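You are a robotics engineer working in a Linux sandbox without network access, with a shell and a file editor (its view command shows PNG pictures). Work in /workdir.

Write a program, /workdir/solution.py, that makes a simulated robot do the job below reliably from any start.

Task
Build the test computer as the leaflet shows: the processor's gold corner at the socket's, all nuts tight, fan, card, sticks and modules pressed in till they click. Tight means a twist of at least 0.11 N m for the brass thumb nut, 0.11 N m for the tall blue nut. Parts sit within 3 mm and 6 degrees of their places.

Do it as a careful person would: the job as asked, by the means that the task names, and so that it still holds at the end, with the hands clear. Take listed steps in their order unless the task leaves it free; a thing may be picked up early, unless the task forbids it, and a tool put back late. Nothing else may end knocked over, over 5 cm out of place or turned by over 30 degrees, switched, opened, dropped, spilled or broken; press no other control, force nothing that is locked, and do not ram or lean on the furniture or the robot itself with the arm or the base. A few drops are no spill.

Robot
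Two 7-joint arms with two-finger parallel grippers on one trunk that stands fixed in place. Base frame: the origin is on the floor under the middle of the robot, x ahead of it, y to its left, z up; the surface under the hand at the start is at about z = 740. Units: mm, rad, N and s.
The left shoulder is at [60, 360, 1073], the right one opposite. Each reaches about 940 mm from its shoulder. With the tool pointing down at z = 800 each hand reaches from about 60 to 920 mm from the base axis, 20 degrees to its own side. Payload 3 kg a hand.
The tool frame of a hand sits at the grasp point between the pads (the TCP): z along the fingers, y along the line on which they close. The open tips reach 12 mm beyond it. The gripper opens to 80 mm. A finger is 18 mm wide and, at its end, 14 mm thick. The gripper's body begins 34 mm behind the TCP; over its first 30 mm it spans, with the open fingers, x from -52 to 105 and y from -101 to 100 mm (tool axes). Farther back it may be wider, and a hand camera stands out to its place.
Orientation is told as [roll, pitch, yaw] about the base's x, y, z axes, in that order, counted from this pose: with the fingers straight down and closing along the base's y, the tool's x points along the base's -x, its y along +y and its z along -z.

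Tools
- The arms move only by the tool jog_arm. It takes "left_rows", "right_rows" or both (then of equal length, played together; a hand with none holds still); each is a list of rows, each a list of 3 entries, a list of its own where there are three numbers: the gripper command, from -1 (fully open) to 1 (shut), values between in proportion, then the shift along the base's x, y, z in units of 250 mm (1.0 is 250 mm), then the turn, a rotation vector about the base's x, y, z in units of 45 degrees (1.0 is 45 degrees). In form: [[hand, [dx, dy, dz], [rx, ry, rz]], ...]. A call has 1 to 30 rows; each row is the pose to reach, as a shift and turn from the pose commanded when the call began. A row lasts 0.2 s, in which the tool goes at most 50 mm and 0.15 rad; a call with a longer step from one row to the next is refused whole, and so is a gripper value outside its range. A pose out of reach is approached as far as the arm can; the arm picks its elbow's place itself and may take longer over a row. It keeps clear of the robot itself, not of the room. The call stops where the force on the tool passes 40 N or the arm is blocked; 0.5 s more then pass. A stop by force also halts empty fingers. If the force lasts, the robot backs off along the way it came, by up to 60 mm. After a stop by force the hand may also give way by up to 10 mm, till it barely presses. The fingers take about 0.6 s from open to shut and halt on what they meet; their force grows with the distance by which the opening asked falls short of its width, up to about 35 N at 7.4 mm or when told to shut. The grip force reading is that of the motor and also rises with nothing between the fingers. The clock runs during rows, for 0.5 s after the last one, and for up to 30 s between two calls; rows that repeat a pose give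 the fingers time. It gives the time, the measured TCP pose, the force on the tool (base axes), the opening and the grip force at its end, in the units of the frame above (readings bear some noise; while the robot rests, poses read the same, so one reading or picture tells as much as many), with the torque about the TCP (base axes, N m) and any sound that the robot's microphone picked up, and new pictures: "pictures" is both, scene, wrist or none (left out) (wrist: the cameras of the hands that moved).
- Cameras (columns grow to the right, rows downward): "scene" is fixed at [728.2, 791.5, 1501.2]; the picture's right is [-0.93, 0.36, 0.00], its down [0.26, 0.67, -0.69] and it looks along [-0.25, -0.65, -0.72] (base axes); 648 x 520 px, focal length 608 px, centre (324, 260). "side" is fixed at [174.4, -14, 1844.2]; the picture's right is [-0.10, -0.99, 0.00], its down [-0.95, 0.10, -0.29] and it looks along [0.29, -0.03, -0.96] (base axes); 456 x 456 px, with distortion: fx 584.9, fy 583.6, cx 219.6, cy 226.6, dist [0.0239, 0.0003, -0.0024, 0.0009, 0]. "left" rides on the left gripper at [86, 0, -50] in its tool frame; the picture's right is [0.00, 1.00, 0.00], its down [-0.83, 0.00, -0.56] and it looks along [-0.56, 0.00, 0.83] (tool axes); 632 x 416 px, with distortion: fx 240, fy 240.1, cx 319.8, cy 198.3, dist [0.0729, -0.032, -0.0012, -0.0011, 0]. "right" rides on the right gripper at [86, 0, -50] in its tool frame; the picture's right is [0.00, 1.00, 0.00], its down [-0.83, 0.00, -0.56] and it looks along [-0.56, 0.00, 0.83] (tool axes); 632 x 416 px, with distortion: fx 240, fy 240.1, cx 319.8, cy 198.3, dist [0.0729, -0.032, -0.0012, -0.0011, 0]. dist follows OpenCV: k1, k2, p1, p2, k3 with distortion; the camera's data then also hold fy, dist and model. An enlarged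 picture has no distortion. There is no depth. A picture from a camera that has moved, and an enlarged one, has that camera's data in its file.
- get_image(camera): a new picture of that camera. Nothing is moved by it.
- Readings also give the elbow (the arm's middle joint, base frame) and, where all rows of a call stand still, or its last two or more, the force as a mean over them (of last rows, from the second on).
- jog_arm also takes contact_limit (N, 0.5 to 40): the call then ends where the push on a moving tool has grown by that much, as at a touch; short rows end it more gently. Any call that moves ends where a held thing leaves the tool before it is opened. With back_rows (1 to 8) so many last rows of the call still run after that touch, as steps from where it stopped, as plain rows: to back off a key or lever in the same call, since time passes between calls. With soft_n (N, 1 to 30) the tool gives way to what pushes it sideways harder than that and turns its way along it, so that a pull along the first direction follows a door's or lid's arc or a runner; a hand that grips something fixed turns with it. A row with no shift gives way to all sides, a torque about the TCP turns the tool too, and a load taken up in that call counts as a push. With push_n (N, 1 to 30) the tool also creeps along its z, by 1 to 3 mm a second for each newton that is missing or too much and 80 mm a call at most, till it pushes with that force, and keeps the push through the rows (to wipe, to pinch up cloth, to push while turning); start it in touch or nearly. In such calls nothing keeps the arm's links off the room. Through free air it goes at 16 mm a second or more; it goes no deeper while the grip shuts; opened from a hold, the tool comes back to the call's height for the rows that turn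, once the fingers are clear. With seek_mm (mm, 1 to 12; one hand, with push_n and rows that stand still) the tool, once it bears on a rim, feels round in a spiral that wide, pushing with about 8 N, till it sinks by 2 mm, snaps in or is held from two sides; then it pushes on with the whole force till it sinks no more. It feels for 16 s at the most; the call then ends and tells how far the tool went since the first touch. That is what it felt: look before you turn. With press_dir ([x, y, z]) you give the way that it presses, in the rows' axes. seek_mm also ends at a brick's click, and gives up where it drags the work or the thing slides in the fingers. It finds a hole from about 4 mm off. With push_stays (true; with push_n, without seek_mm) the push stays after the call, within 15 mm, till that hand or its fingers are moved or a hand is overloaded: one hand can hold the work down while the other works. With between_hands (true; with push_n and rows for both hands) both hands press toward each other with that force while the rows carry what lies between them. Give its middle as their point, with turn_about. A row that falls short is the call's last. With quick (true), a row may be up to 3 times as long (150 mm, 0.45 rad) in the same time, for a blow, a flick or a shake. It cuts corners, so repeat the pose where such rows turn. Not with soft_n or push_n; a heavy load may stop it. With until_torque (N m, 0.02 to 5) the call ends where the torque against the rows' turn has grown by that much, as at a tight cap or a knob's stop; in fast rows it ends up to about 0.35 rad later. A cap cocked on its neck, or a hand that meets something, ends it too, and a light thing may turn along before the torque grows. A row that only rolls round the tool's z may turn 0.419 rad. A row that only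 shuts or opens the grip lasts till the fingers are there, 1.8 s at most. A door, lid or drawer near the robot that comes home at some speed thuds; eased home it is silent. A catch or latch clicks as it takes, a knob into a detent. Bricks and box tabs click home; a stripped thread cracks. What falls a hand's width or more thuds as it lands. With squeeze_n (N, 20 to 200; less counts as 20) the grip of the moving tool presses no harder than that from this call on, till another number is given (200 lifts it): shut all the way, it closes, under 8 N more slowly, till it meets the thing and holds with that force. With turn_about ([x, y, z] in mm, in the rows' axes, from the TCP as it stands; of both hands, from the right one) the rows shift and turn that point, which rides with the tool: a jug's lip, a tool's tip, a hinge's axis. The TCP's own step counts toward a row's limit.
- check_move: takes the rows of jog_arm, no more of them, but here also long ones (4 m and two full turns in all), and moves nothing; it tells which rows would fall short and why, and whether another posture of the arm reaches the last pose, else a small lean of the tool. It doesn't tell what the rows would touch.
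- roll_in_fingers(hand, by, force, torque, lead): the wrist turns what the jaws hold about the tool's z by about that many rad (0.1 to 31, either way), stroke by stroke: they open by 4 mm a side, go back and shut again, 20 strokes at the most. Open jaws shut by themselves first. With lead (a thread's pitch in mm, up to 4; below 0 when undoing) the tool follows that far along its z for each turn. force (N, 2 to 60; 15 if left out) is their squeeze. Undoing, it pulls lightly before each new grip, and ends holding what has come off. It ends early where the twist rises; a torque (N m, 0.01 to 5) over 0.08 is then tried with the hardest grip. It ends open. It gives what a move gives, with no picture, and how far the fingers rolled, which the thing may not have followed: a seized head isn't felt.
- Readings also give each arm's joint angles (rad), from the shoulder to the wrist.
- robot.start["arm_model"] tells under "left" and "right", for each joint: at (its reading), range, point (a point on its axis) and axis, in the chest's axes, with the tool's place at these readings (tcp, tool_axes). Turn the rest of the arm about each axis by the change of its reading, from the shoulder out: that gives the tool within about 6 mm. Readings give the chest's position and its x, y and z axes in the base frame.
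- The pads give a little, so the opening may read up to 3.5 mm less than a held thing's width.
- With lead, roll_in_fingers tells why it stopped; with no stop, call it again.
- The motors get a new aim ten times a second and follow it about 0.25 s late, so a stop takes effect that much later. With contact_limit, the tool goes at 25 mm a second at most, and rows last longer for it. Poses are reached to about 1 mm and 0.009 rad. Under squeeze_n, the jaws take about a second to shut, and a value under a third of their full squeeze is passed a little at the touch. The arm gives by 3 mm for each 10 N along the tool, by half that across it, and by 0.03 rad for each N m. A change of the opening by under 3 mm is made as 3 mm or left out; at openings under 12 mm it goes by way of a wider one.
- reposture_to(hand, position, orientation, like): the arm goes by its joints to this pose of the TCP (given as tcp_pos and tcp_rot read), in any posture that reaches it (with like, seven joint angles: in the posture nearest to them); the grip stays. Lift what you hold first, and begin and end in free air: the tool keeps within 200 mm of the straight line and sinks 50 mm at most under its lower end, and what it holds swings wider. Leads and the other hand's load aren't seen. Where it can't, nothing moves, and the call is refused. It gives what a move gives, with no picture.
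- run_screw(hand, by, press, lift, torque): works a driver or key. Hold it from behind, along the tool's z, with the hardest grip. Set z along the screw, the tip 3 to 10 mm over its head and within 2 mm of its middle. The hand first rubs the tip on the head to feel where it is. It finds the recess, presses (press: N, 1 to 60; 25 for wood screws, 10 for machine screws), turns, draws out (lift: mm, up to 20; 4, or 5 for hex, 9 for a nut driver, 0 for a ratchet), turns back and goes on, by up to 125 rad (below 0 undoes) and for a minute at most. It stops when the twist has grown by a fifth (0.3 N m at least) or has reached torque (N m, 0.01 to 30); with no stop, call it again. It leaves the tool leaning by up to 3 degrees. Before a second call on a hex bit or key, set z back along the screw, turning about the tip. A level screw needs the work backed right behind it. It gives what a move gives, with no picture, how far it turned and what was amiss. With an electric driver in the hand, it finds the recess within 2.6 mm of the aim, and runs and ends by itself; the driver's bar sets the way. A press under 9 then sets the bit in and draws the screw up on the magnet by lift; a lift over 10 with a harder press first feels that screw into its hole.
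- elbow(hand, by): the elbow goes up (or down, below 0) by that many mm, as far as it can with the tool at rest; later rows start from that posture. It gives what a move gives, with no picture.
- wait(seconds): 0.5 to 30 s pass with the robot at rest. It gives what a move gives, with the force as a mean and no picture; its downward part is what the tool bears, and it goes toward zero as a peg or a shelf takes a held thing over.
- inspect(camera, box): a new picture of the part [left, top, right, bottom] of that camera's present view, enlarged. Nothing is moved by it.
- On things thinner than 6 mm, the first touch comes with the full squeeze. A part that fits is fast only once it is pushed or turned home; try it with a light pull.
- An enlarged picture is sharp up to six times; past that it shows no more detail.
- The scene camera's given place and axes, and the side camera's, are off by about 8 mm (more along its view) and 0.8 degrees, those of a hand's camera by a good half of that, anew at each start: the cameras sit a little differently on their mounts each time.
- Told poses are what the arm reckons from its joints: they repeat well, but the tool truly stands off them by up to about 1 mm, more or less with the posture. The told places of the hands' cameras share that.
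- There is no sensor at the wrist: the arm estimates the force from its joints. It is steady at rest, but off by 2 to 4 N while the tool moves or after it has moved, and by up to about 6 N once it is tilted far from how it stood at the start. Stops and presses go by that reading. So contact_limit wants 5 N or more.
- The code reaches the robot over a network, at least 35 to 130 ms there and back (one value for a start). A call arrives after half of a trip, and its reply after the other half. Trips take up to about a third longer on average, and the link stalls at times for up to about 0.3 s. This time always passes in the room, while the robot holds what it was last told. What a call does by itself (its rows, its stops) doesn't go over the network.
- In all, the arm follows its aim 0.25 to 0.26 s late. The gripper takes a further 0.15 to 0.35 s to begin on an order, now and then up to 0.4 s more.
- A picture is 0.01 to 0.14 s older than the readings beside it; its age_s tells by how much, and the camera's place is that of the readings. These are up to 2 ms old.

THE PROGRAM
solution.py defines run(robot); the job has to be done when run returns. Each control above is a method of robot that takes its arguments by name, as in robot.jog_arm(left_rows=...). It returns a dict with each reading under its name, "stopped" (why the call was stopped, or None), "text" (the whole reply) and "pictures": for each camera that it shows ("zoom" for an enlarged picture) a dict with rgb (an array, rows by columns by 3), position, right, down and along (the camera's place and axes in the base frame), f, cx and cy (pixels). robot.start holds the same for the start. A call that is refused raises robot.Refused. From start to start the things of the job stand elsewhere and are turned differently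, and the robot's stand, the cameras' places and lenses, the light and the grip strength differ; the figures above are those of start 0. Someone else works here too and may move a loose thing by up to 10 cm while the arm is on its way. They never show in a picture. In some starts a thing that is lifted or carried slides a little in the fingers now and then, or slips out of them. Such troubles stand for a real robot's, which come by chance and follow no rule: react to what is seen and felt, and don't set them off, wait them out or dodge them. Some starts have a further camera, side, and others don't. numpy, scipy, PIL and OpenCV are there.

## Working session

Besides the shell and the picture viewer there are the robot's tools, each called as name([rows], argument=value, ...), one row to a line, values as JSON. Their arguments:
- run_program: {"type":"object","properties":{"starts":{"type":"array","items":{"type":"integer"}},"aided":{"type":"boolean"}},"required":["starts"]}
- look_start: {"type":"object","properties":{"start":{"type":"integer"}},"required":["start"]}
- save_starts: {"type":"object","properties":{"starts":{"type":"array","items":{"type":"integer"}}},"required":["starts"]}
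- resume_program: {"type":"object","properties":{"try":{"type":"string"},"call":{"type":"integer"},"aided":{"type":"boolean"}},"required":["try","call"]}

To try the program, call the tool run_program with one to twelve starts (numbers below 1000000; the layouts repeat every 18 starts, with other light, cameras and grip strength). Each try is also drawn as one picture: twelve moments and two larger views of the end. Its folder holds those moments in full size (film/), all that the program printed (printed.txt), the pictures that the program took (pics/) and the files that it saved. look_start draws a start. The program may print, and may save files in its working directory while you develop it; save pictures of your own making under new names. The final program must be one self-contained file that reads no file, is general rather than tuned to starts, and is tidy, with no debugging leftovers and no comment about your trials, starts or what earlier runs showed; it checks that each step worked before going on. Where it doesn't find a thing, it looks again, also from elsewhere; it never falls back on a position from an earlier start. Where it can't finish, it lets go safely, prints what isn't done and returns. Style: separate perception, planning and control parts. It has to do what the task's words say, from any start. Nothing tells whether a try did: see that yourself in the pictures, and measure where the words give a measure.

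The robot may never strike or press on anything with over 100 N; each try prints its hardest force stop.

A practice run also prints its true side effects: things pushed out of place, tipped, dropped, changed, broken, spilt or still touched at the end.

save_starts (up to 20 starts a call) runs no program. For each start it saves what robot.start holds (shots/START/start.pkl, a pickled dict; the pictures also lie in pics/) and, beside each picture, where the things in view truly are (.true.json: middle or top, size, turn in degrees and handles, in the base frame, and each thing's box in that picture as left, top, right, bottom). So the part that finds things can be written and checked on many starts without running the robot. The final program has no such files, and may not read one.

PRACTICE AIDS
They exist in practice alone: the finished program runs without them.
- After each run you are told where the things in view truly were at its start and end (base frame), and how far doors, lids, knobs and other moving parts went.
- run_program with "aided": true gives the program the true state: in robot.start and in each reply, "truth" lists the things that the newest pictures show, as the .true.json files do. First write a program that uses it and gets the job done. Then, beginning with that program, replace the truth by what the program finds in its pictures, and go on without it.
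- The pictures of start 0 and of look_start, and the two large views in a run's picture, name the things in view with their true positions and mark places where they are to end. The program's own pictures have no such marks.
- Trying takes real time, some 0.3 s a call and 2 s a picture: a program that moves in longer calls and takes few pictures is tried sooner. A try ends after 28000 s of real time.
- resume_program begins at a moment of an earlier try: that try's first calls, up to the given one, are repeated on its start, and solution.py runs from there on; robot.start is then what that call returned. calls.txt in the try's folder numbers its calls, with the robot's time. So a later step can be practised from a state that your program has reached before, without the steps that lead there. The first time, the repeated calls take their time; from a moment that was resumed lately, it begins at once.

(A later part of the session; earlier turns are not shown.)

run_program(starts=[109,110,111,112,123,143], aided=true)

```text
start 109: the program ran to its end; ended at 1561 s after 947 calls; force stops 2, the hardest at 46 N; side effects: none; picture: runs/027_start109/film.png
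truly, at the start (base frame, mm): small mainboard middle [542.0, 294.0, 772.0], turned 114.0 degrees; orange board spacer middle [570.0, 160.0, 747.0], turned 84.0 degrees; orange board spacer middle [439.0, 121.0, 747.0], turned 81.0 degrees; small processor middle [573.0, -210.0, 757.0], turned -90.0 degrees; heat sink middle [548.0, -500.0, 755.0], turned 69.0 degrees; brass thumb nut middle [447.0, 271.0, 747.0], turned 149.0 degrees; brass thumb nut middle [469.0, 164.0, 747.0], turned -169.0 degrees; brass thumb nut middle [464.0, 20.0, 747.0], turned 5.0 degrees; brass thumb nut middle [506.0, 41.0, 747.0], turned -32.0 degrees; tall blue nut middle [466.0, -64.0, 755.0], turned -110.0 degrees; tall blue nut middle [462.0, -150.0, 749.0], turned 85.0 degrees; white sink fan middle [572.0, -297.0, 752.0], turned -81.0 degrees; blue memory stick middle [717.0, -335.0, 762.0], turned -90.0 degrees; blue memory stick middle [675.0, -335.0, 762.0], turned -90.0 degrees; green network card middle [675.0, -202.0, 776.0], turned -90.0 degrees; yellow power module middle [623.0, -370.0, 764.0], turned -90.0 degrees
truly, at the end (base frame, mm): small mainboard middle [625.0, -20.0, 798.0], turned -90.0 degrees; orange board spacer middle [701.0, 76.0, 775.0], turned 158.0 degrees; orange board spacer middle [549.0, -117.0, 775.0], turned 113.0 degrees; orange board spacer middle [701.0, -116.0, 775.0], turned -10.0 degrees; small processor middle [625.0, -37.0, 791.0], turned -90.0 degrees; heat sink middle [624.0, -38.0, 808.0], turned 90.0 degrees; brass thumb nut middle [447.0, 271.0, 747.0], turned 149.0 degrees; brass thumb nut middle [469.0, 164.0, 747.0], turned -169.0 degrees; brass thumb nut middle [463.0, 20.0, 747.0], turned 5.0 degrees; brass thumb nut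 middle [506.0, 41.0, 747.0], turned -32.0 degrees; tall blue nut middle [466.0, -64.0, 755.0], turned -110.0 degrees; tall blue nut middle [462.0, -150.0, 749.0], turned 85.0 degrees; white sink fan middle [624.0, -38.0, 827.0], turned -180.0 degrees; blue memory stick middle [579.0, -38.0, 803.0], turned -90.0 degrees; blue memory stick middle [671.0, -38.0, 803.0], turned -90.0 degrees; green network card middle [625.0, 55.0, 817.0], turned -90.0 degrees
Trouble: the processor slipped out of the fingers.
Trouble: the heat sink slipped out of the fingers.
Trouble: the fan slipped out of the fingers.
Trouble: the memory stick slipped out of the fingers.
Trouble: the network card slipped out of the fingers.
Trouble: the right hand did not arrive: out of reach.
Trouble: the network card slipped out of the fingers.
Trouble: the red module slipped out of the fingers.
Trouble: the red module is not in its place.
Trouble: the purple module slipped out of the fingers.
Trouble: the purple module is not in its place.
Trouble: the purple module is not in its place.
Trouble: the yellow module slipped out of the fingers.
Trouble: the yellow module has slid too far to be handed over.
The computer is built.

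start 110: the program ran to its end; ended at 1843 s after 1057 calls; force stops 0; side effects: none; picture: runs/027_start110/film.png
truly, at the start (base frame, mm): small mainboard middle [699.0, 326.0, 770.0], turned -81.0 degrees; orange board spacer middle [495.0, 168.0, 747.0], turned -155.0 degrees; orange board spacer middle [468.0, 384.0, 747.0], turned 166.0 degrees; orange board spacer middle [430.0, 31.0, 747.0], turned 138.0 degrees; orange board spacer middle [515.0, 222.0, 747.0], turned -162.0 degrees; small processor middle [574.0, -211.0, 757.0], turned -85.0 degrees; heat sink middle [464.0, -296.0, 755.0], turned 179.0 degrees; brass thumb nut middle [559.0, 161.0, 747.0], turned -106.0 degrees; brass thumb nut middle [485.0, 51.0, 747.0], turned -118.0 degrees; brass thumb nut middle [428.0, -22.0, 747.0], turned -108.0 degrees; brass thumb nut middle [484.0, 102.0, 747.0], turned -95.0 degrees; tall blue nut middle [499.0, -122.0, 749.0], turned -102.0 degrees; tall blue nut middle [482.0, -179.0, 749.0], turned 131.0 degrees; white sink fan middle [571.0, -314.0, 752.0], turned -86.0 degrees; blue memory stick middle [717.0, -335.0, 762.0], turned -90.0 degrees; blue memory stick middle [675.0, -335.0, 762.0], turned -90.0 degrees
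truly, at the end (base frame, mm): small mainboard middle [624.0, -21.0, 798.0], turned -90.0 degrees; orange board spacer middle [549.0, 76.0, 775.0], turned 180.0 degrees; orange board spacer middle [550.0, -117.0, 775.0], turned 75.0 degrees; orange board spacer middle [701.0, 76.0, 775.0], turned 153.0 degrees; orange board spacer middle [702.0, -116.0, 775.0], turned 17.0 degrees; small processor middle [624.0, -39.0, 791.0], turned -90.0 degrees; heat sink middle [623.0, -38.0, 808.0], turned 90.0 degrees; brass thumb nut middle [559.0, 161.0, 747.0], turned -106.0 degrees; brass thumb nut middle [485.0, 51.0, 747.0], turned -118.0 degrees; brass thumb nut middle [428.0, -22.0, 747.0], turned -108.0 degrees; brass thumb nut middle [484.0, 102.0, 747.0], turned -95.0 degrees; tall blue nut middle [499.0, -122.0, 749.0], turned -102.0 degrees; tall blue nut middle [482.0, -179.0, 749.0], turned 131.0 degrees; white sink fan middle [623.0, -38.0, 827.0], turned 90.0 degrees; blue memory stick middle [716.0, -349.0, 770.0], turned -91.0 degrees; blue memory stick middle [670.0, -39.0, 803.0], turned -90.0 degrees
Trouble: the spacer is not where it was.
Trouble: the processor slipped out of the fingers.
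Trouble: the heat sink slipped out of the fingers.
Trouble: the fan slipped out of the fingers.
Trouble: the memory stick slipped out of the fingers.
Trouble: the fingers met something at the memory stick.
Trouble: the fingers met something at the memory stick.
Trouble: the fingers met something at the memory stick.
Trouble: the fingers met something at the memory stick.
Trouble: the fingers met something at the memory stick.
Trouble: the network card slipped out of the fingers.
Trouble: the fingers did not get the network card.
Trouble: the fingers did not get the network card.
Trouble: the network card slipped out of the fingers.
Trouble: the fingers did not get the network card.
Trouble: the fingers did not get the network card.
Trouble: the red module slipped out of the fingers.
Trouble: the red module is not in its place.
Trouble: no red module is to be seen.
Trouble: no red module is to be seen.
Trouble: no red module is to be seen.
Trouble: no red module is to be seen.
Trouble: the purple module slipped out of the fingers.
Trouble: the yellow module slipped out of the fingers.
Not done: memory stick, network card, red module

start 111: the program ran to its end; ended at 1992 s after 1093 calls; force stops 0; side effects: none; picture: runs/027_start111/film.png
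truly, at the start (base frame, mm): small mainboard middle [484.0, 242.0, 771.0], turned -10.0 degrees; orange board spacer middle [677.0, 195.0, 747.0], turned 171.0 degrees; orange board spacer middle [553.0, 365.0, 747.0], turned -87.0 degrees; orange board spacer middle [407.0, 341.0, 747.0], turned -119.0 degrees; small processor middle [523.0, -210.0, 757.0], turned -90.0 degrees; heat sink middle [417.0, -283.0, 755.0], turned -41.0 degrees; brass thumb nut middle [443.0, 108.0, 747.0], turned -78.0 degrees; brass thumb nut middle [457.0, 69.0, 747.0], turned -96.0 degrees; brass thumb nut middle [409.0, 60.0, 747.0], turned -56.0 degrees; brass thumb nut middle [455.0, -9.0, 747.0], turned 113.0 degrees; tall blue nut middle [448.0, -56.0, 755.0], turned -68.0 degrees; tall blue nut middle [422.0, -146.0, 749.0], turned 171.0 degrees; white sink fan middle [520.0, -300.0, 752.0], turned -90.0 degrees; blue memory stick middle [667.0, -335.0, 762.0], turned -90.0 degrees; blue memory stick middle [625.0, -335.0, 762.0], turned -90.0 degrees; green network card middle [625.0, -202.0, 776.0], turned -90.0 degrees
truly, at the end (base frame, mm): small mainboard middle [574.0, -21.0, 798.0], turned -90.0 degrees; orange board spacer middle [650.0, -116.0, 775.0], turned 171.0 degrees; orange board spacer middle [651.0, 76.0, 775.0], turned 3.0 degrees; orange board spacer middle [499.0, 76.0, 775.0], turned 167.0 degrees; orange board spacer middle [499.0, -117.0, 775.0], turned 169.0 degrees; small processor middle [574.0, -39.0, 791.0], turned -90.0 degrees; heat sink middle [574.0, -39.0, 808.0], turned -90.0 degrees; brass thumb nut middle [443.0, 108.0, 747.0], turned -78.0 degrees; brass thumb nut middle [457.0, 69.0, 747.0], turned -96.0 degrees; brass thumb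 nut middle [409.0, 60.0, 747.0], turned -56.0 degrees; brass thumb nut middle [455.0, -9.0, 747.0], turned 113.0 degrees; tall blue nut middle [448.0, -56.0, 755.0], turned -68.0 degrees; tall blue nut middle [422.0, -146.0, 749.0], turned 171.0 degrees; white sink fan middle [574.0, -39.0, 827.0], turned 90.0 degrees; blue memory stick middle [620.0, -39.0, 803.0], turned -90.0 degrees; blue memory stick middle [528.0, -39.0, 803.0], turned -90.0 degrees
Trouble: the fingers did not get the spacer.
Trouble: the processor slipped out of the fingers.
Trouble: the heat sink slipped out of the fingers.
Trouble: the fan slipped out of the fingers.
Trouble: the memory stick slipped out of the fingers.
Trouble: the memory stick slipped out of the fingers.
Trouble: the network card slipped out of the fingers.
Trouble: the fingers did not get the network card.
Trouble: the right hand did not arrive: out of reach.
Trouble: the fingers met something at the network card.
Trouble: the fingers met something at the network card.
Trouble: the red module slipped out of the fingers.
Trouble: the purple module slipped out of the fingers.
Trouble: the purple module is not in its place.
Trouble: the yellow module slipped out of the fingers.
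Trouble: the yellow module has slid too far to be handed over.
Not done: network card

start 112: the program ran to its end; ended at 1910 s after 1008 calls; force stops 0; side effects: none; picture: runs/027_start112/film.png
truly, at the start (base frame, mm): small mainboard middle [658.0, 381.0, 772.0], turned 160.0 degrees; orange board spacer middle [674.0, 184.0, 747.0], turned 101.0 degrees; orange board spacer middle [560.0, 169.0, 747.0], turned 20.0 degrees; orange board spacer middle [482.0, 265.0, 747.0], turned -75.0 degrees; orange board spacer middle [807.0, 385.0, 747.0], turned -117.0 degrees; small processor middle [623.0, -160.0, 757.0], turned -90.0 degrees; heat sink middle [513.0, -330.0, 755.0], turned 109.0 degrees; brass thumb nut middle [601.0, 200.0, 747.0], turned -174.0 degrees; brass thumb nut middle [511.0, 39.0, 747.0], turned -104.0 degrees; brass thumb nut middle [499.0, 175.0, 747.0], turned -56.0 degrees; brass thumb nut middle [560.0, 98.0, 747.0], turned -101.0 degrees; tall blue nut middle [466.0, 41.0, 749.0], turned 121.0 degrees; tall blue nut middle [524.0, -103.0, 749.0], turned -9.0 degrees; white sink fan middle [622.0, -226.0, 752.0], turned -98.0 degrees; blue memory stick middle [767.0, -285.0, 762.0], turned -90.0 degrees; blue memory stick middle [725.0, -285.0, 762.0], turned -90.0 degrees
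truly, at the end (base frame, mm): 
Trouble: the processor slipped out of the fingers.
Trouble: the heat sink slipped out of the fingers.
Trouble: the fan slipped out of the fingers.
Trouble: the memory stick slipped out of the fingers.
Trouble: the network card slipped out of the fingers.
Trouble: the fingers did not get the network card.
Trouble: the fingers did not get the network card.
Trouble: the fingers did not get the network card.
Trouble: the fingers did not get the network card.
Trouble: the network card slipped out of the fingers.
Trouble: the red module slipped out of the fingers.
Trouble: the red module slipped out of the fingers.
Trouble: the purple module slipped out of the fingers.
Trouble: the yellow module slipped out of the fingers.
Not done: processor, network card

start 123: the program ran to its end; ended at 3101 s after 1623 calls; force stops 0; side effects: pc power on the floor; picture: runs/027_start123/film.png
truly, at the start (base frame, mm): small mainboard middle [536.0, 302.0, 768.0], turned -101.0 degrees; orange board spacer middle [552.0, 213.0, 747.0], turned -83.0 degrees; orange board spacer middle [752.0, 157.0, 747.0], turned 110.0 degrees; orange board spacer middle [705.0, 130.0, 747.0], turned 149.0 degrees; small processor middle [623.0, -210.0, 757.0], turned -90.0 degrees; heat sink middle [510.0, -349.0, 755.0], turned 92.0 degrees; brass thumb nut middle [558.0, -40.0, 747.0], turned 71.0 degrees; brass thumb nut middle [631.0, 136.0, 747.0], turned 21.0 degrees; brass thumb nut middle [492.0, 57.0, 747.0], turned 66.0 degrees; brass thumb nut middle [510.0, 1.0, 747.0], turned 180.0 degrees; tall blue nut middle [555.0, 29.0, 755.0], turned -61.0 degrees; tall blue nut middle [498.0, -76.0, 749.0], turned -1.0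 degrees; white sink fan middle [604.0, -310.0, 752.0], turned 51.0 degrees; blue memory stick middle [767.0, -335.0, 762.0], turned -90.0 degrees; blue memory stick middle [725.0, -335.0, 762.0], turned -90.0 degrees; green network card middle [725.0, -202.0, 776.0], turned -90.0 degrees
truly, at the end (base frame, mm): 
Trouble: the processor slipped out of the fingers.
Trouble: no processor is to be seen.
Trouble: no processor is to be seen.
Trouble: no processor is to be seen.
Trouble: no processor is to be seen.
Trouble: no processor is to be seen.
Trouble: the heat sink slipped out of the fingers.
Trouble: the fingers did not get the heat sink.
Trouble: the fan slipped out of the fingers.
Trouble: the memory stick slipped out of the fingers.
Trouble: the memory stick is not in its place.
Trouble: the fingers met something at the memory stick.
Trouble: the fingers met something at the memory stick.
Trouble: the fingers met something at the memory stick.
Trouble: the fingers met something at the memory stick.
Trouble: the network card slipped out of the fingers.
Trouble: no network card is to be seen.
Trouble: no network card is to be seen.
Trouble: no network card is to be seen.
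Trouble: no network card is to be seen.
Trouble: no network card is to be seen.
Trouble: the red module slipped out of the fingers.
Trouble: the purple module slipped out of the fingers.
Trouble: the left hand did not arrive: stopped in row 8 (left hand): the force on the tool changed by as much as was asked; the commanded pose now lies on the row's line, as far along as the tool got.
Trouble: the purple module slipped out of the fingers.
Trouble: the purple module did not click.
Trouble: the purple module did not click.
Trouble: the purple module is not in its place.
Trouble: the yellow module slipped out of the fingers.
Trouble: no yellow module is to be seen.
Trouble: no yellow module is to be seen.
Trouble: no yellow module is to be seen.
Trouble: no yellow module is to be seen.
Trouble: no yellow module is to be seen.
Not done: processor, memory stick, network card, purple module, yellow module

start 143: the program ran to its end; ended at 1818 s after 1047 calls; force stops 1, the hardest at 40 N; side effects: none; picture: runs/027_start143/film.png
truly, at the start (base frame, mm): small mainboard middle [617.0, 428.0, 768.0], turned 145.0 degrees; orange board spacer middle [642.0, 190.0, 747.0], turned -166.0 degrees; orange board spacer middle [476.0, 325.0, 747.0], turned 133.0 degrees; orange board spacer middle [552.0, 347.0, 747.0], turned 119.0 degrees; orange board spacer middle [559.0, 169.0, 747.0], turned -64.0 degrees; small processor middle [623.0, -160.0, 757.0], turned -90.0 degrees; heat sink middle [521.0, -254.0, 755.0], turned 100.0 degrees; brass thumb nut middle [499.0, 208.0, 747.0], turned 101.0 degrees; brass thumb nut middle [490.0, 87.0, 747.0], turned 169.0 degrees; brass thumb nut middle [495.0, -54.0, 747.0], turned -23.0 degrees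; brass thumb nut middle [554.0, 93.0, 747.0], turned -55.0 degrees; tall blue nut middle [547.0, -29.0, 749.0], turned 113.0 degrees; tall blue nut middle [496.0, -149.0, 749.0], turned -131.0 degrees; white sink fan middle [612.0, -265.0, 752.0], turned -87.0 degrees; blue memory stick middle [767.0, -285.0, 762.0], turned -90.0 degrees; blue memory stick middle [725.0, -285.0, 762.0], turned -90.0 degrees
truly, at the end (base frame, mm): small mainboard middle [674.0, 29.0, 798.0], turned -90.0 degrees; orange board spacer middle [751.0, 126.0, 775.0], turned -90.0 degrees; orange board spacer middle [598.0, -66.0, 775.0], turned 81.0 degrees; orange board spacer middle [599.0, 126.0, 775.0], turned 149.0 degrees; orange board spacer middle [751.0, -67.0, 775.0], turned -168.0 degrees; small processor middle [674.0, 11.0, 791.0], turned -90.0 degrees; heat sink middle [674.0, 11.0, 808.0], turned 90.0 degrees; brass thumb nut middle [499.0, 208.0, 747.0], turned 101.0 degrees; brass thumb nut middle [490.0, 87.0, 747.0], turned 169.0 degrees; brass thumb nut middle [495.0, -54.0, 747.0], turned -23.0 degrees; brass thumb nut middle [553.0, 94.0, 747.0], turned -54.0 degrees; tall blue nut middle [547.0, -29.0, 749.0], turned 113.0 degrees; tall blue nut middle [496.0, -149.0, 749.0], turned -131.0 degrees; white sink fan middle [674.0, 11.0, 827.0], turned -90.0 degrees; blue memory stick middle [628.0, 11.0, 803.0], turned -90.0 degrees; blue memory stick middle [720.0, 11.0, 803.0], turned -90.0 degrees
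Trouble: the processor slipped out of the fingers.
Trouble: the heat sink slipped out of the fingers.
Trouble: the heat sink slipped out of the fingers.
Trouble: the fan slipped out of the fingers.
Trouble: the memory stick slipped out of the fingers.
Trouble: the fingers did not get the memory stick.
Trouble: the network card slipped out of the fingers.
Trouble: the red module slipped out of the fingers.
Trouble: the purple module slipped out of the fingers.
Trouble: the purple module is not in its place.
Trouble: the purple module is not in its place.
Trouble: the purple module is not in its place.
Trouble: the purple module slipped out of the fingers.
Trouble: the yellow module slipped out of the fingers.
Trouble: the yellow module slipped out of the fingers.
Trouble: the yellow module has slid too far to be handed over.
Not done: purple module
```

```bash
cd /workdir; cat > dev/ev.sh <<'EOF'
#!/bin/bash
# ev.sh RUN_start kind [n]: events of one kind
grep -E "TROUBLE|TRANSFER|DROP|GAVEUP|resolve" /workdir/runs/$1/log.txt | awk -v k="$2" '/DROP/{on=($3==k)} on' | sed -e 's/memory stick/stick/; s/network card/card/; s/ module//; s/TRANSFER //; s/resolve //; s/ true \[\]//; s/the //g' | cut -c1-118 | head -${3:-12}
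EOF
chmod +x dev/ev.sh; for a in "112 proc 7" "123 proc 5" "110 mem 6" "123 mem 12" "110 net 9" "111 net 13" "112 net 7" "123 net 4"; do set -- $a; echo "## $a"; dev/ev.sh 027_start$1 $2 $3; done
```

```text
## 112 proc 7
[182] DROP proc 70
[186] TROUBLE processor slipped out of fingers
[206] processor True ASKEW [ 631.4 -115.1 746.6] tilt 169 true [([631.0, -115.0, 747.0], 169)]
[206] DRAG ASIDE processor right 40.1 (631,-115,763 y90 p0) -> (676,-115,763 y90 p0)
[230] processor True ASKEW [ 674.9 -114.3 746.7] tilt 168 true [([675.0, -114.0, 746.0], 169)]
[230] DRAG ASIDE processor right 41.0 (675,-114,764 y-240 p0) -> (630,-114,764 y-240 p0)
[256] processor True ASKEW [ 630.3 -114. 746.6] tilt 169 true [([630.0, -114.0, 746.0], 169)]
## 123 proc 5
[207] DROP proc 70
[211] TROUBLE processor slipped out of fingers
[229] processor False ASKEW [ 631.6 -138.4 754.5] tilt 151
[238] processor False flat [ 647.4 -189.7 747.3] tilt 0
[264] processor False ASKEW [ 632.8 -134.3 758. ] tilt 118
## 110 mem 6
[471] DROP mem 12
[475] TROUBLE stick slipped out of fingers
[489] stick True flat [ 711.3 -336.9 769.7] tilt 23 true [([712.0, -337.0, 771.0], 24)]
[489] stick right 5.8 (706,-388,783 y-269 p4) -> (578,-91,815 y90 p-0) PLACE [ 0. -52. 28.]
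[494] TROUBLE fingers met something at stick
[506] stick True flat [ 711.4 -337. 769.3] tilt 25 true [([712.0, -337.0, 771.0], 25)]
## 123 mem 12
[641] DROP mem 45
[645] TROUBLE stick slipped out of fingers
[659] stick True ASKEW [ 747.1 -336. 752.5] tilt 59
[659] DRAG ASIDE stick right 55.7 (747,-336,774 y60 p0) -> (747,-381,774 y60 p0)
[677] stick True ASKEW [ 746.8 -378.2 752.8] tilt 64
[677] stick right 15.2 (747,-435,754 y90 p-0) -> (521,-249,764 y90 p0) ASIDE ROUGH [ -1.3 -57.1 18.3]
[702] stick True flat [ 528.7 -192.1 743.3] tilt 90
[702] stick right 7.6 (536,-152,753 y80 p2) -> (628,-90,816 y-90 p0) PLACE HANDOVER [-9.7 40.3 17. ]
[753] TROUBLE stick is not in its place
[771] stick True flat [634.8 -35.9 804.9] tilt 26
[771] stick left 22.6 (642,19,820 y-89 p-28) -> (627,17,821 y-90 p-32) PLACE [-0. 55.2 33.1]
[777] TROUBLE fingers met something at stick
## 110 net 9
[568] DROP net 25
[572] TROUBLE card slipped out of fingers
[586] card True ASKEW [ 671.7 -236.6 752.2] tilt 76
[586] card right 18.8 (630,-250,761 y30 p-0) -> (484,153,760 y-240 p-4) ASIDE ROUGH [-41.4 5.6 47.8]
[591] TROUBLE fingers did not get card
[602] card True ASKEW [ 698.6 -240.9 752.9] tilt 77
[602] DRAG ASIDE card right 51.2 (699,-241,776 y60 p0) -> (654,-241,776 y60 p0)
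[619] card True ASKEW [ 693.5 -239.6 752.9] tilt 76
[619] card right 31.8 (736,-228,761 y30 p-15) -> (412,-227,762 y-180 p-20) ASIDE ROUGH [39.5 10.5 11.6]
## 111 net 13
[578] DROP net 45
[582] TROUBLE card slipped out of fingers
[595] card True ASKEW [ 623.5 -237.2 752.6] tilt 77 true [([624.0, -237.0, 753.0], 77)]
[595] card right 18.0 (582,-250,762 y30 p-0) -> (448,168,760 y-240 p-4) ASIDE ROUGH [-40. 6.3 50.2]
[600] TROUBLE fingers did not get card
[611] card True ASKEW [ 648.4 -243. 753.6] tilt 78 true [([649.0, -243.0, 755.0], 78)]
[611] card right 38.4 (689,-233,762 y30 p-15) -> (391,-209,762 y-210 p-20) ASIDE ROUGH [33.9 10.4 7.4]
[613] TROUBLE right hand did not arrive: out of reach
[623] card True ASKEW [ 648.4 -243.1 753.8] tilt 78 true [([649.0, -243.0, 755.0], 78)]
[623] card right 36.4 (689,-233,762 y30 p-15) -> (391,-209,762 y-210 p-20) ASIDE ROUGH [33.9 10.4 7.4]
[627] TROUBLE fingers met something at card
[637] card True ASKEW [ 648.1 -242.9 753.7] tilt 78 true [([649.0, -243.0, 755.0], 78)]
[637] DRAG ASIDE card right 48.3 (648,-243,776 y60 p0) -> (603,-243,776 y60 p0)
## 112 net 7
[672] DROP net 5
[676] TROUBLE card slipped out of fingers
[690] card True ASKEW [ 723.6 -187.4 752.7] tilt 76
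[690] card right 17.0 (681,-201,760 y30 p-0) -> (512,-204,761 y90 p-4) ASIDE ROUGH [-42. 5.3 46.3]
[695] TROUBLE fingers did not get card
[706] card True ASKEW [ 749. -191.6 753.6] tilt 77
[706] card right 37.0 (791,-180,762 y30 p-15) -> (464,-147,762 y-180 p-20) ASIDE ROUGH [37.6 10.6 9.7]
## 123 net 4
[838] DROP net 12
[842] TROUBLE card slipped out of fingers
[863] card False ASKEW [ 763. -190.4 787.7] tilt 124
[874] card False ASKEW [ 644. -130.1 732.2] tilt 36
```

```bash
cd /workdir && ls && wc -l src/* && cat dev/cfg.json && cat dev/build.sh && ls runs | tail -20 && df -h /workdir | tail -1
```

```text
__pycache__
dev
mosaic.py
pics
runs
shots
solution.py
src
start0
v
    33 src/00_head.py
   196 src/10_geom.py
    42 src/20_robot.py
   213 src/22_parts.py
   236 src/30_view.py
    14 src/32_camera.py
   218 src/34_find.py
   177 src/36_scene.py
   125 src/40_arm.py
    80 src/42_clear.py
   524 src/44_plan.py
   158 src/50_hand.py
   149 src/52_eyes.py
   409 src/54_handling.py
   180 src/60_job.py
  2754 total
{"skip":[2,5],"drop":["proc","heat","fan","mem","net","red","purple","yellow"]}
#!/bin/bash
# build.sh [extra files]: solution.py = src + extras
cd /workdir; cat src/*.py "$@" | sed -e :a -e '/^\n*$/{$d;N;ba' -e '}' > solution.py; python3 -m py_compile solution.py
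025_start100
025_start101
025_start102
025_start103
025_start104
025_start105
025_start106
025_start107
025_start98
025_start99
026_start108
026_start116
026_start118
026_start125
027_start109
027_start110
027_start111
027_start112
027_start123
027_start143
/dev/vda        252G  5.4G   76G   7% /
```

```bash
cd /workdir && cat src/60_job.py
```

```text
# ---------------------------------------------------------------------------
# The job
# ---------------------------------------------------------------------------

# Where the cameras look when they search the bench, about the tray's middle.
SEARCH_TARGETS = [(-40, -60), (-40, 200), (-60, 430), (-60, 680), (130, 690)]
# For one search after another: the hand's yaw, a sideways shift of the targets and the camera's distance.
SEARCH_STYLES = [(0, 0, 350), (-60, 60, 290), (60, -60, 290), (0, 110, 250)]
TRAY_OUTLOOKS = [tool_pose((540, -300, 1060), 0, 22), tool_pose((600, -220, 1080), 0, 15),
                 tool_pose((500, -380, 1040), 30, 22)]
MOST_TROUBLES, MOST_MOVES = 12, 50


def get_ready(hands):
    """Calibrate both cameras and find the tray; gives the scene."""
    for hand in hands.values():
        for x in (560, 470, 520):
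            hand.go(tool_pose((x, 300 * hand.arm.sign, 970), 0, 15))
            if hand.calibrate() > 0.35:
                break
    hand = hands['right']
    for outlook in TRAY_OUTLOOKS:
        hand.go(outlook)
        tray = find_tray(hand.view(), hand.view)
        if tray is not None:
            return Scene(tray)
    raise Trouble('the parts tray is not to be seen')


class Job:
    """Takes the leaflet's steps in their order."""

    def __init__(self, link, hands, scene):
        self.scene, self.hands = scene, hands
        self.handling = Handling(link, hands, scene)
        self.planner = self.handling.planner
        self.search_styles = itertools.cycle(SEARCH_STYLES)
        self.under_board = False

    def open_places(self, places):
        return [place for place in places if not (self.scene.at(place) and self.scene.at(place).done)]

    def build(self):
        self.search()
        if not (self.scene.of(FRAME) or self.search(FRAME) or self.search(FRAME)):
            raise Trouble('the frame is not to be seen')
        for places in STEPS:
            self.take_step(places)

    def take_step(self, places):
        troubles, unmended = 0, None
        for _ in range(MOST_MOVES):
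            try:
                trouble, unmended = unmended, None
                if trouble:
                    self.recover(trouble)
                if not self.open_places(places):
                    return
                self.advance(self.open_places(places))
            except Trouble as trouble:
                troubles, unmended = troubles + 1, trouble
                print(f'Trouble: {trouble}.')
                if troubles >= MOST_TROUBLES:
                    break
        raise Trouble(f'the {places[0].kind.name} does not get to its place')

    def advance(self, places):
        """Do the next thing that these places need."""
        kind = places[0].kind
        seated = next(filter(None, map(self.scene.at, places)), None)
        doubtful = next((thing for thing in self.scene.loose(kind) if thing.doubtful and kind is not BOARD), None)
        if self.scene.leads:
            self.follow(self.scene.leads.pop())
        elif seated:
            self.handling.make_fast(seated)
        elif doubtful:
            self.settle_doubt(doubtful, places)
        elif self.scene.loose(kind):
            self.handling.carry_out(self.next_transfer(places))
        else:
            self.find(kind)

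    def settle_doubt(self, thing, places):
        """Examine a part; it may turn out to be gone, or to sit in one of these places."""
        if self.handling.examine(thing):
            thing.place = next((place for place in places if self.scene.sits(place, thing.pose)), None)
        else:
            self.scene.things.remove(thing)

    def next_transfer(self, places):
        transfer = next((transfer for transfer in self.planner.transfers(places) if transfer.thing), None)
        if transfer is None:
            self.planner.shunned.clear()
            for thing in self.scene.loose(places[0].kind):
                self.scene.lose(thing)
            raise Trouble(f'no {places[0].kind.name} can be brought to its place')
        return transfer

    def search(self, kind=None):
        """Look the bench over, each time from other places, till one more part of a kind is found."""
        yaw, offset, distance = next(self.search_styles)
        known, traces = len(self.scene.of(kind)), []
        for x, y in SEARCH_TARGETS[::-1 if self.planner.busy_side == 'left' else 1]:
            view = self.handling.look_around(
                self.handling.look_at(carry(self.scene.tray, (x, y + offset, 0)), distance, yaw=yaw))
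            if len(self.scene.of(kind)) > known:
                return True
            traces += self.scene.traces(view, kind)[:1] if kind else []
        return self.track_down(kind, traces)

    def track_down(self, kind, traces):
        """Examine spots that show a kind's colours, till one turns out to be such a part."""
        tried = []
        for spot in traces if kind not in (FRAME, BOARD) else ():
            if len(tried) < 3 and all(length(spot - other) > 15 + kind.radius / 2 for other in tried):
                tried.append(spot)
                thing = Thing(kind, shift(*spot - kind.middle))
                if self.handling.examine(thing):
                    self.scene.things.append(thing)
                    return True
        return False

    def find(self, kind):
        """Look for a part that has not been seen: by turns under the loose mainboard and all over the bench."""
        self.under_board = not self.under_board
        for board in self.scene.loose(BOARD) if self.under_board else ():
            covered = self.scene.covered_by(board)
            removal = self.planner.removal(board, covered.mean(0)) if len(covered) else NO_TRANSFER
            if removal.thing:
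                self.scene.expect(kind, covered.mean(0))
                return self.handling.carry_out(removal)
        if not self.search(kind):
            raise Trouble(f'no {kind.name} is to be seen')

    def follow(self, lead):
        """Look for a missing part about a spot, from several sides."""
        traces = []
        for yaw in (0, -70, 70):
            if len(self.scene.of(lead.kind)) < lead.count:
                view = self.handling.look_around(self.handling.look_at((*lead.spot[:2], TABLE), 270, yaw=yaw))
                traces += self.scene.traces(view, lead.kind)[:2]
        if len(self.scene.of(lead.kind)) < lead.count:
            self.track_down(lead.kind, sorted(traces, key=lambda spot: length((spot - lead.spot)[:2])))

    def recover(self, trouble):
        """Get the hand clear of the work, and draw the lesson from a trouble."""
        hand = self.hands[self.planner.busy_side]
        if hand.position[2] < TABLE + 150:
            hand.go(shift(z=45) @ hand.aim, step=10, contact_limit=15)
        if isinstance(trouble, BuildMoved):
            find_build(self.handling.look_at(self.scene.base.middle, 330), self.scene)
        if isinstance(trouble, Misfit):
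            self.start_over(trouble.thing)

    def start_over(self, thing):
        """A part that has twice failed to go home is taken anew, a keyed one the other way round."""
        thing.misfits += 1
        if thing.misfits % 2 == 0:
            thing.place = None
            thing.pose = thing.pose @ turn(z=180 * (thing.kind in KEYED))

    def finish(self):
        for hand in self.hands.values():
            self.handling.follow_route(hand, REST_POSES[hand.side])


def run(robot):
    link = Link(robot)
    hands = {side: Hand(link, side) for side in ('left', 'right')}
    undone = [place for places in STEPS for place in places]
    try:
        job = Job(link, hands, get_ready(hands))
        try:
            job.build()
        finally:
            undone = job.open_places(undone)
            job.finish()
    except Trouble as trouble:
        print(f'Stopped: {trouble}.')
    print('Not done: ' + ', '.join(place.kind.name for place in undone) if undone else 'The computer is built.')
```

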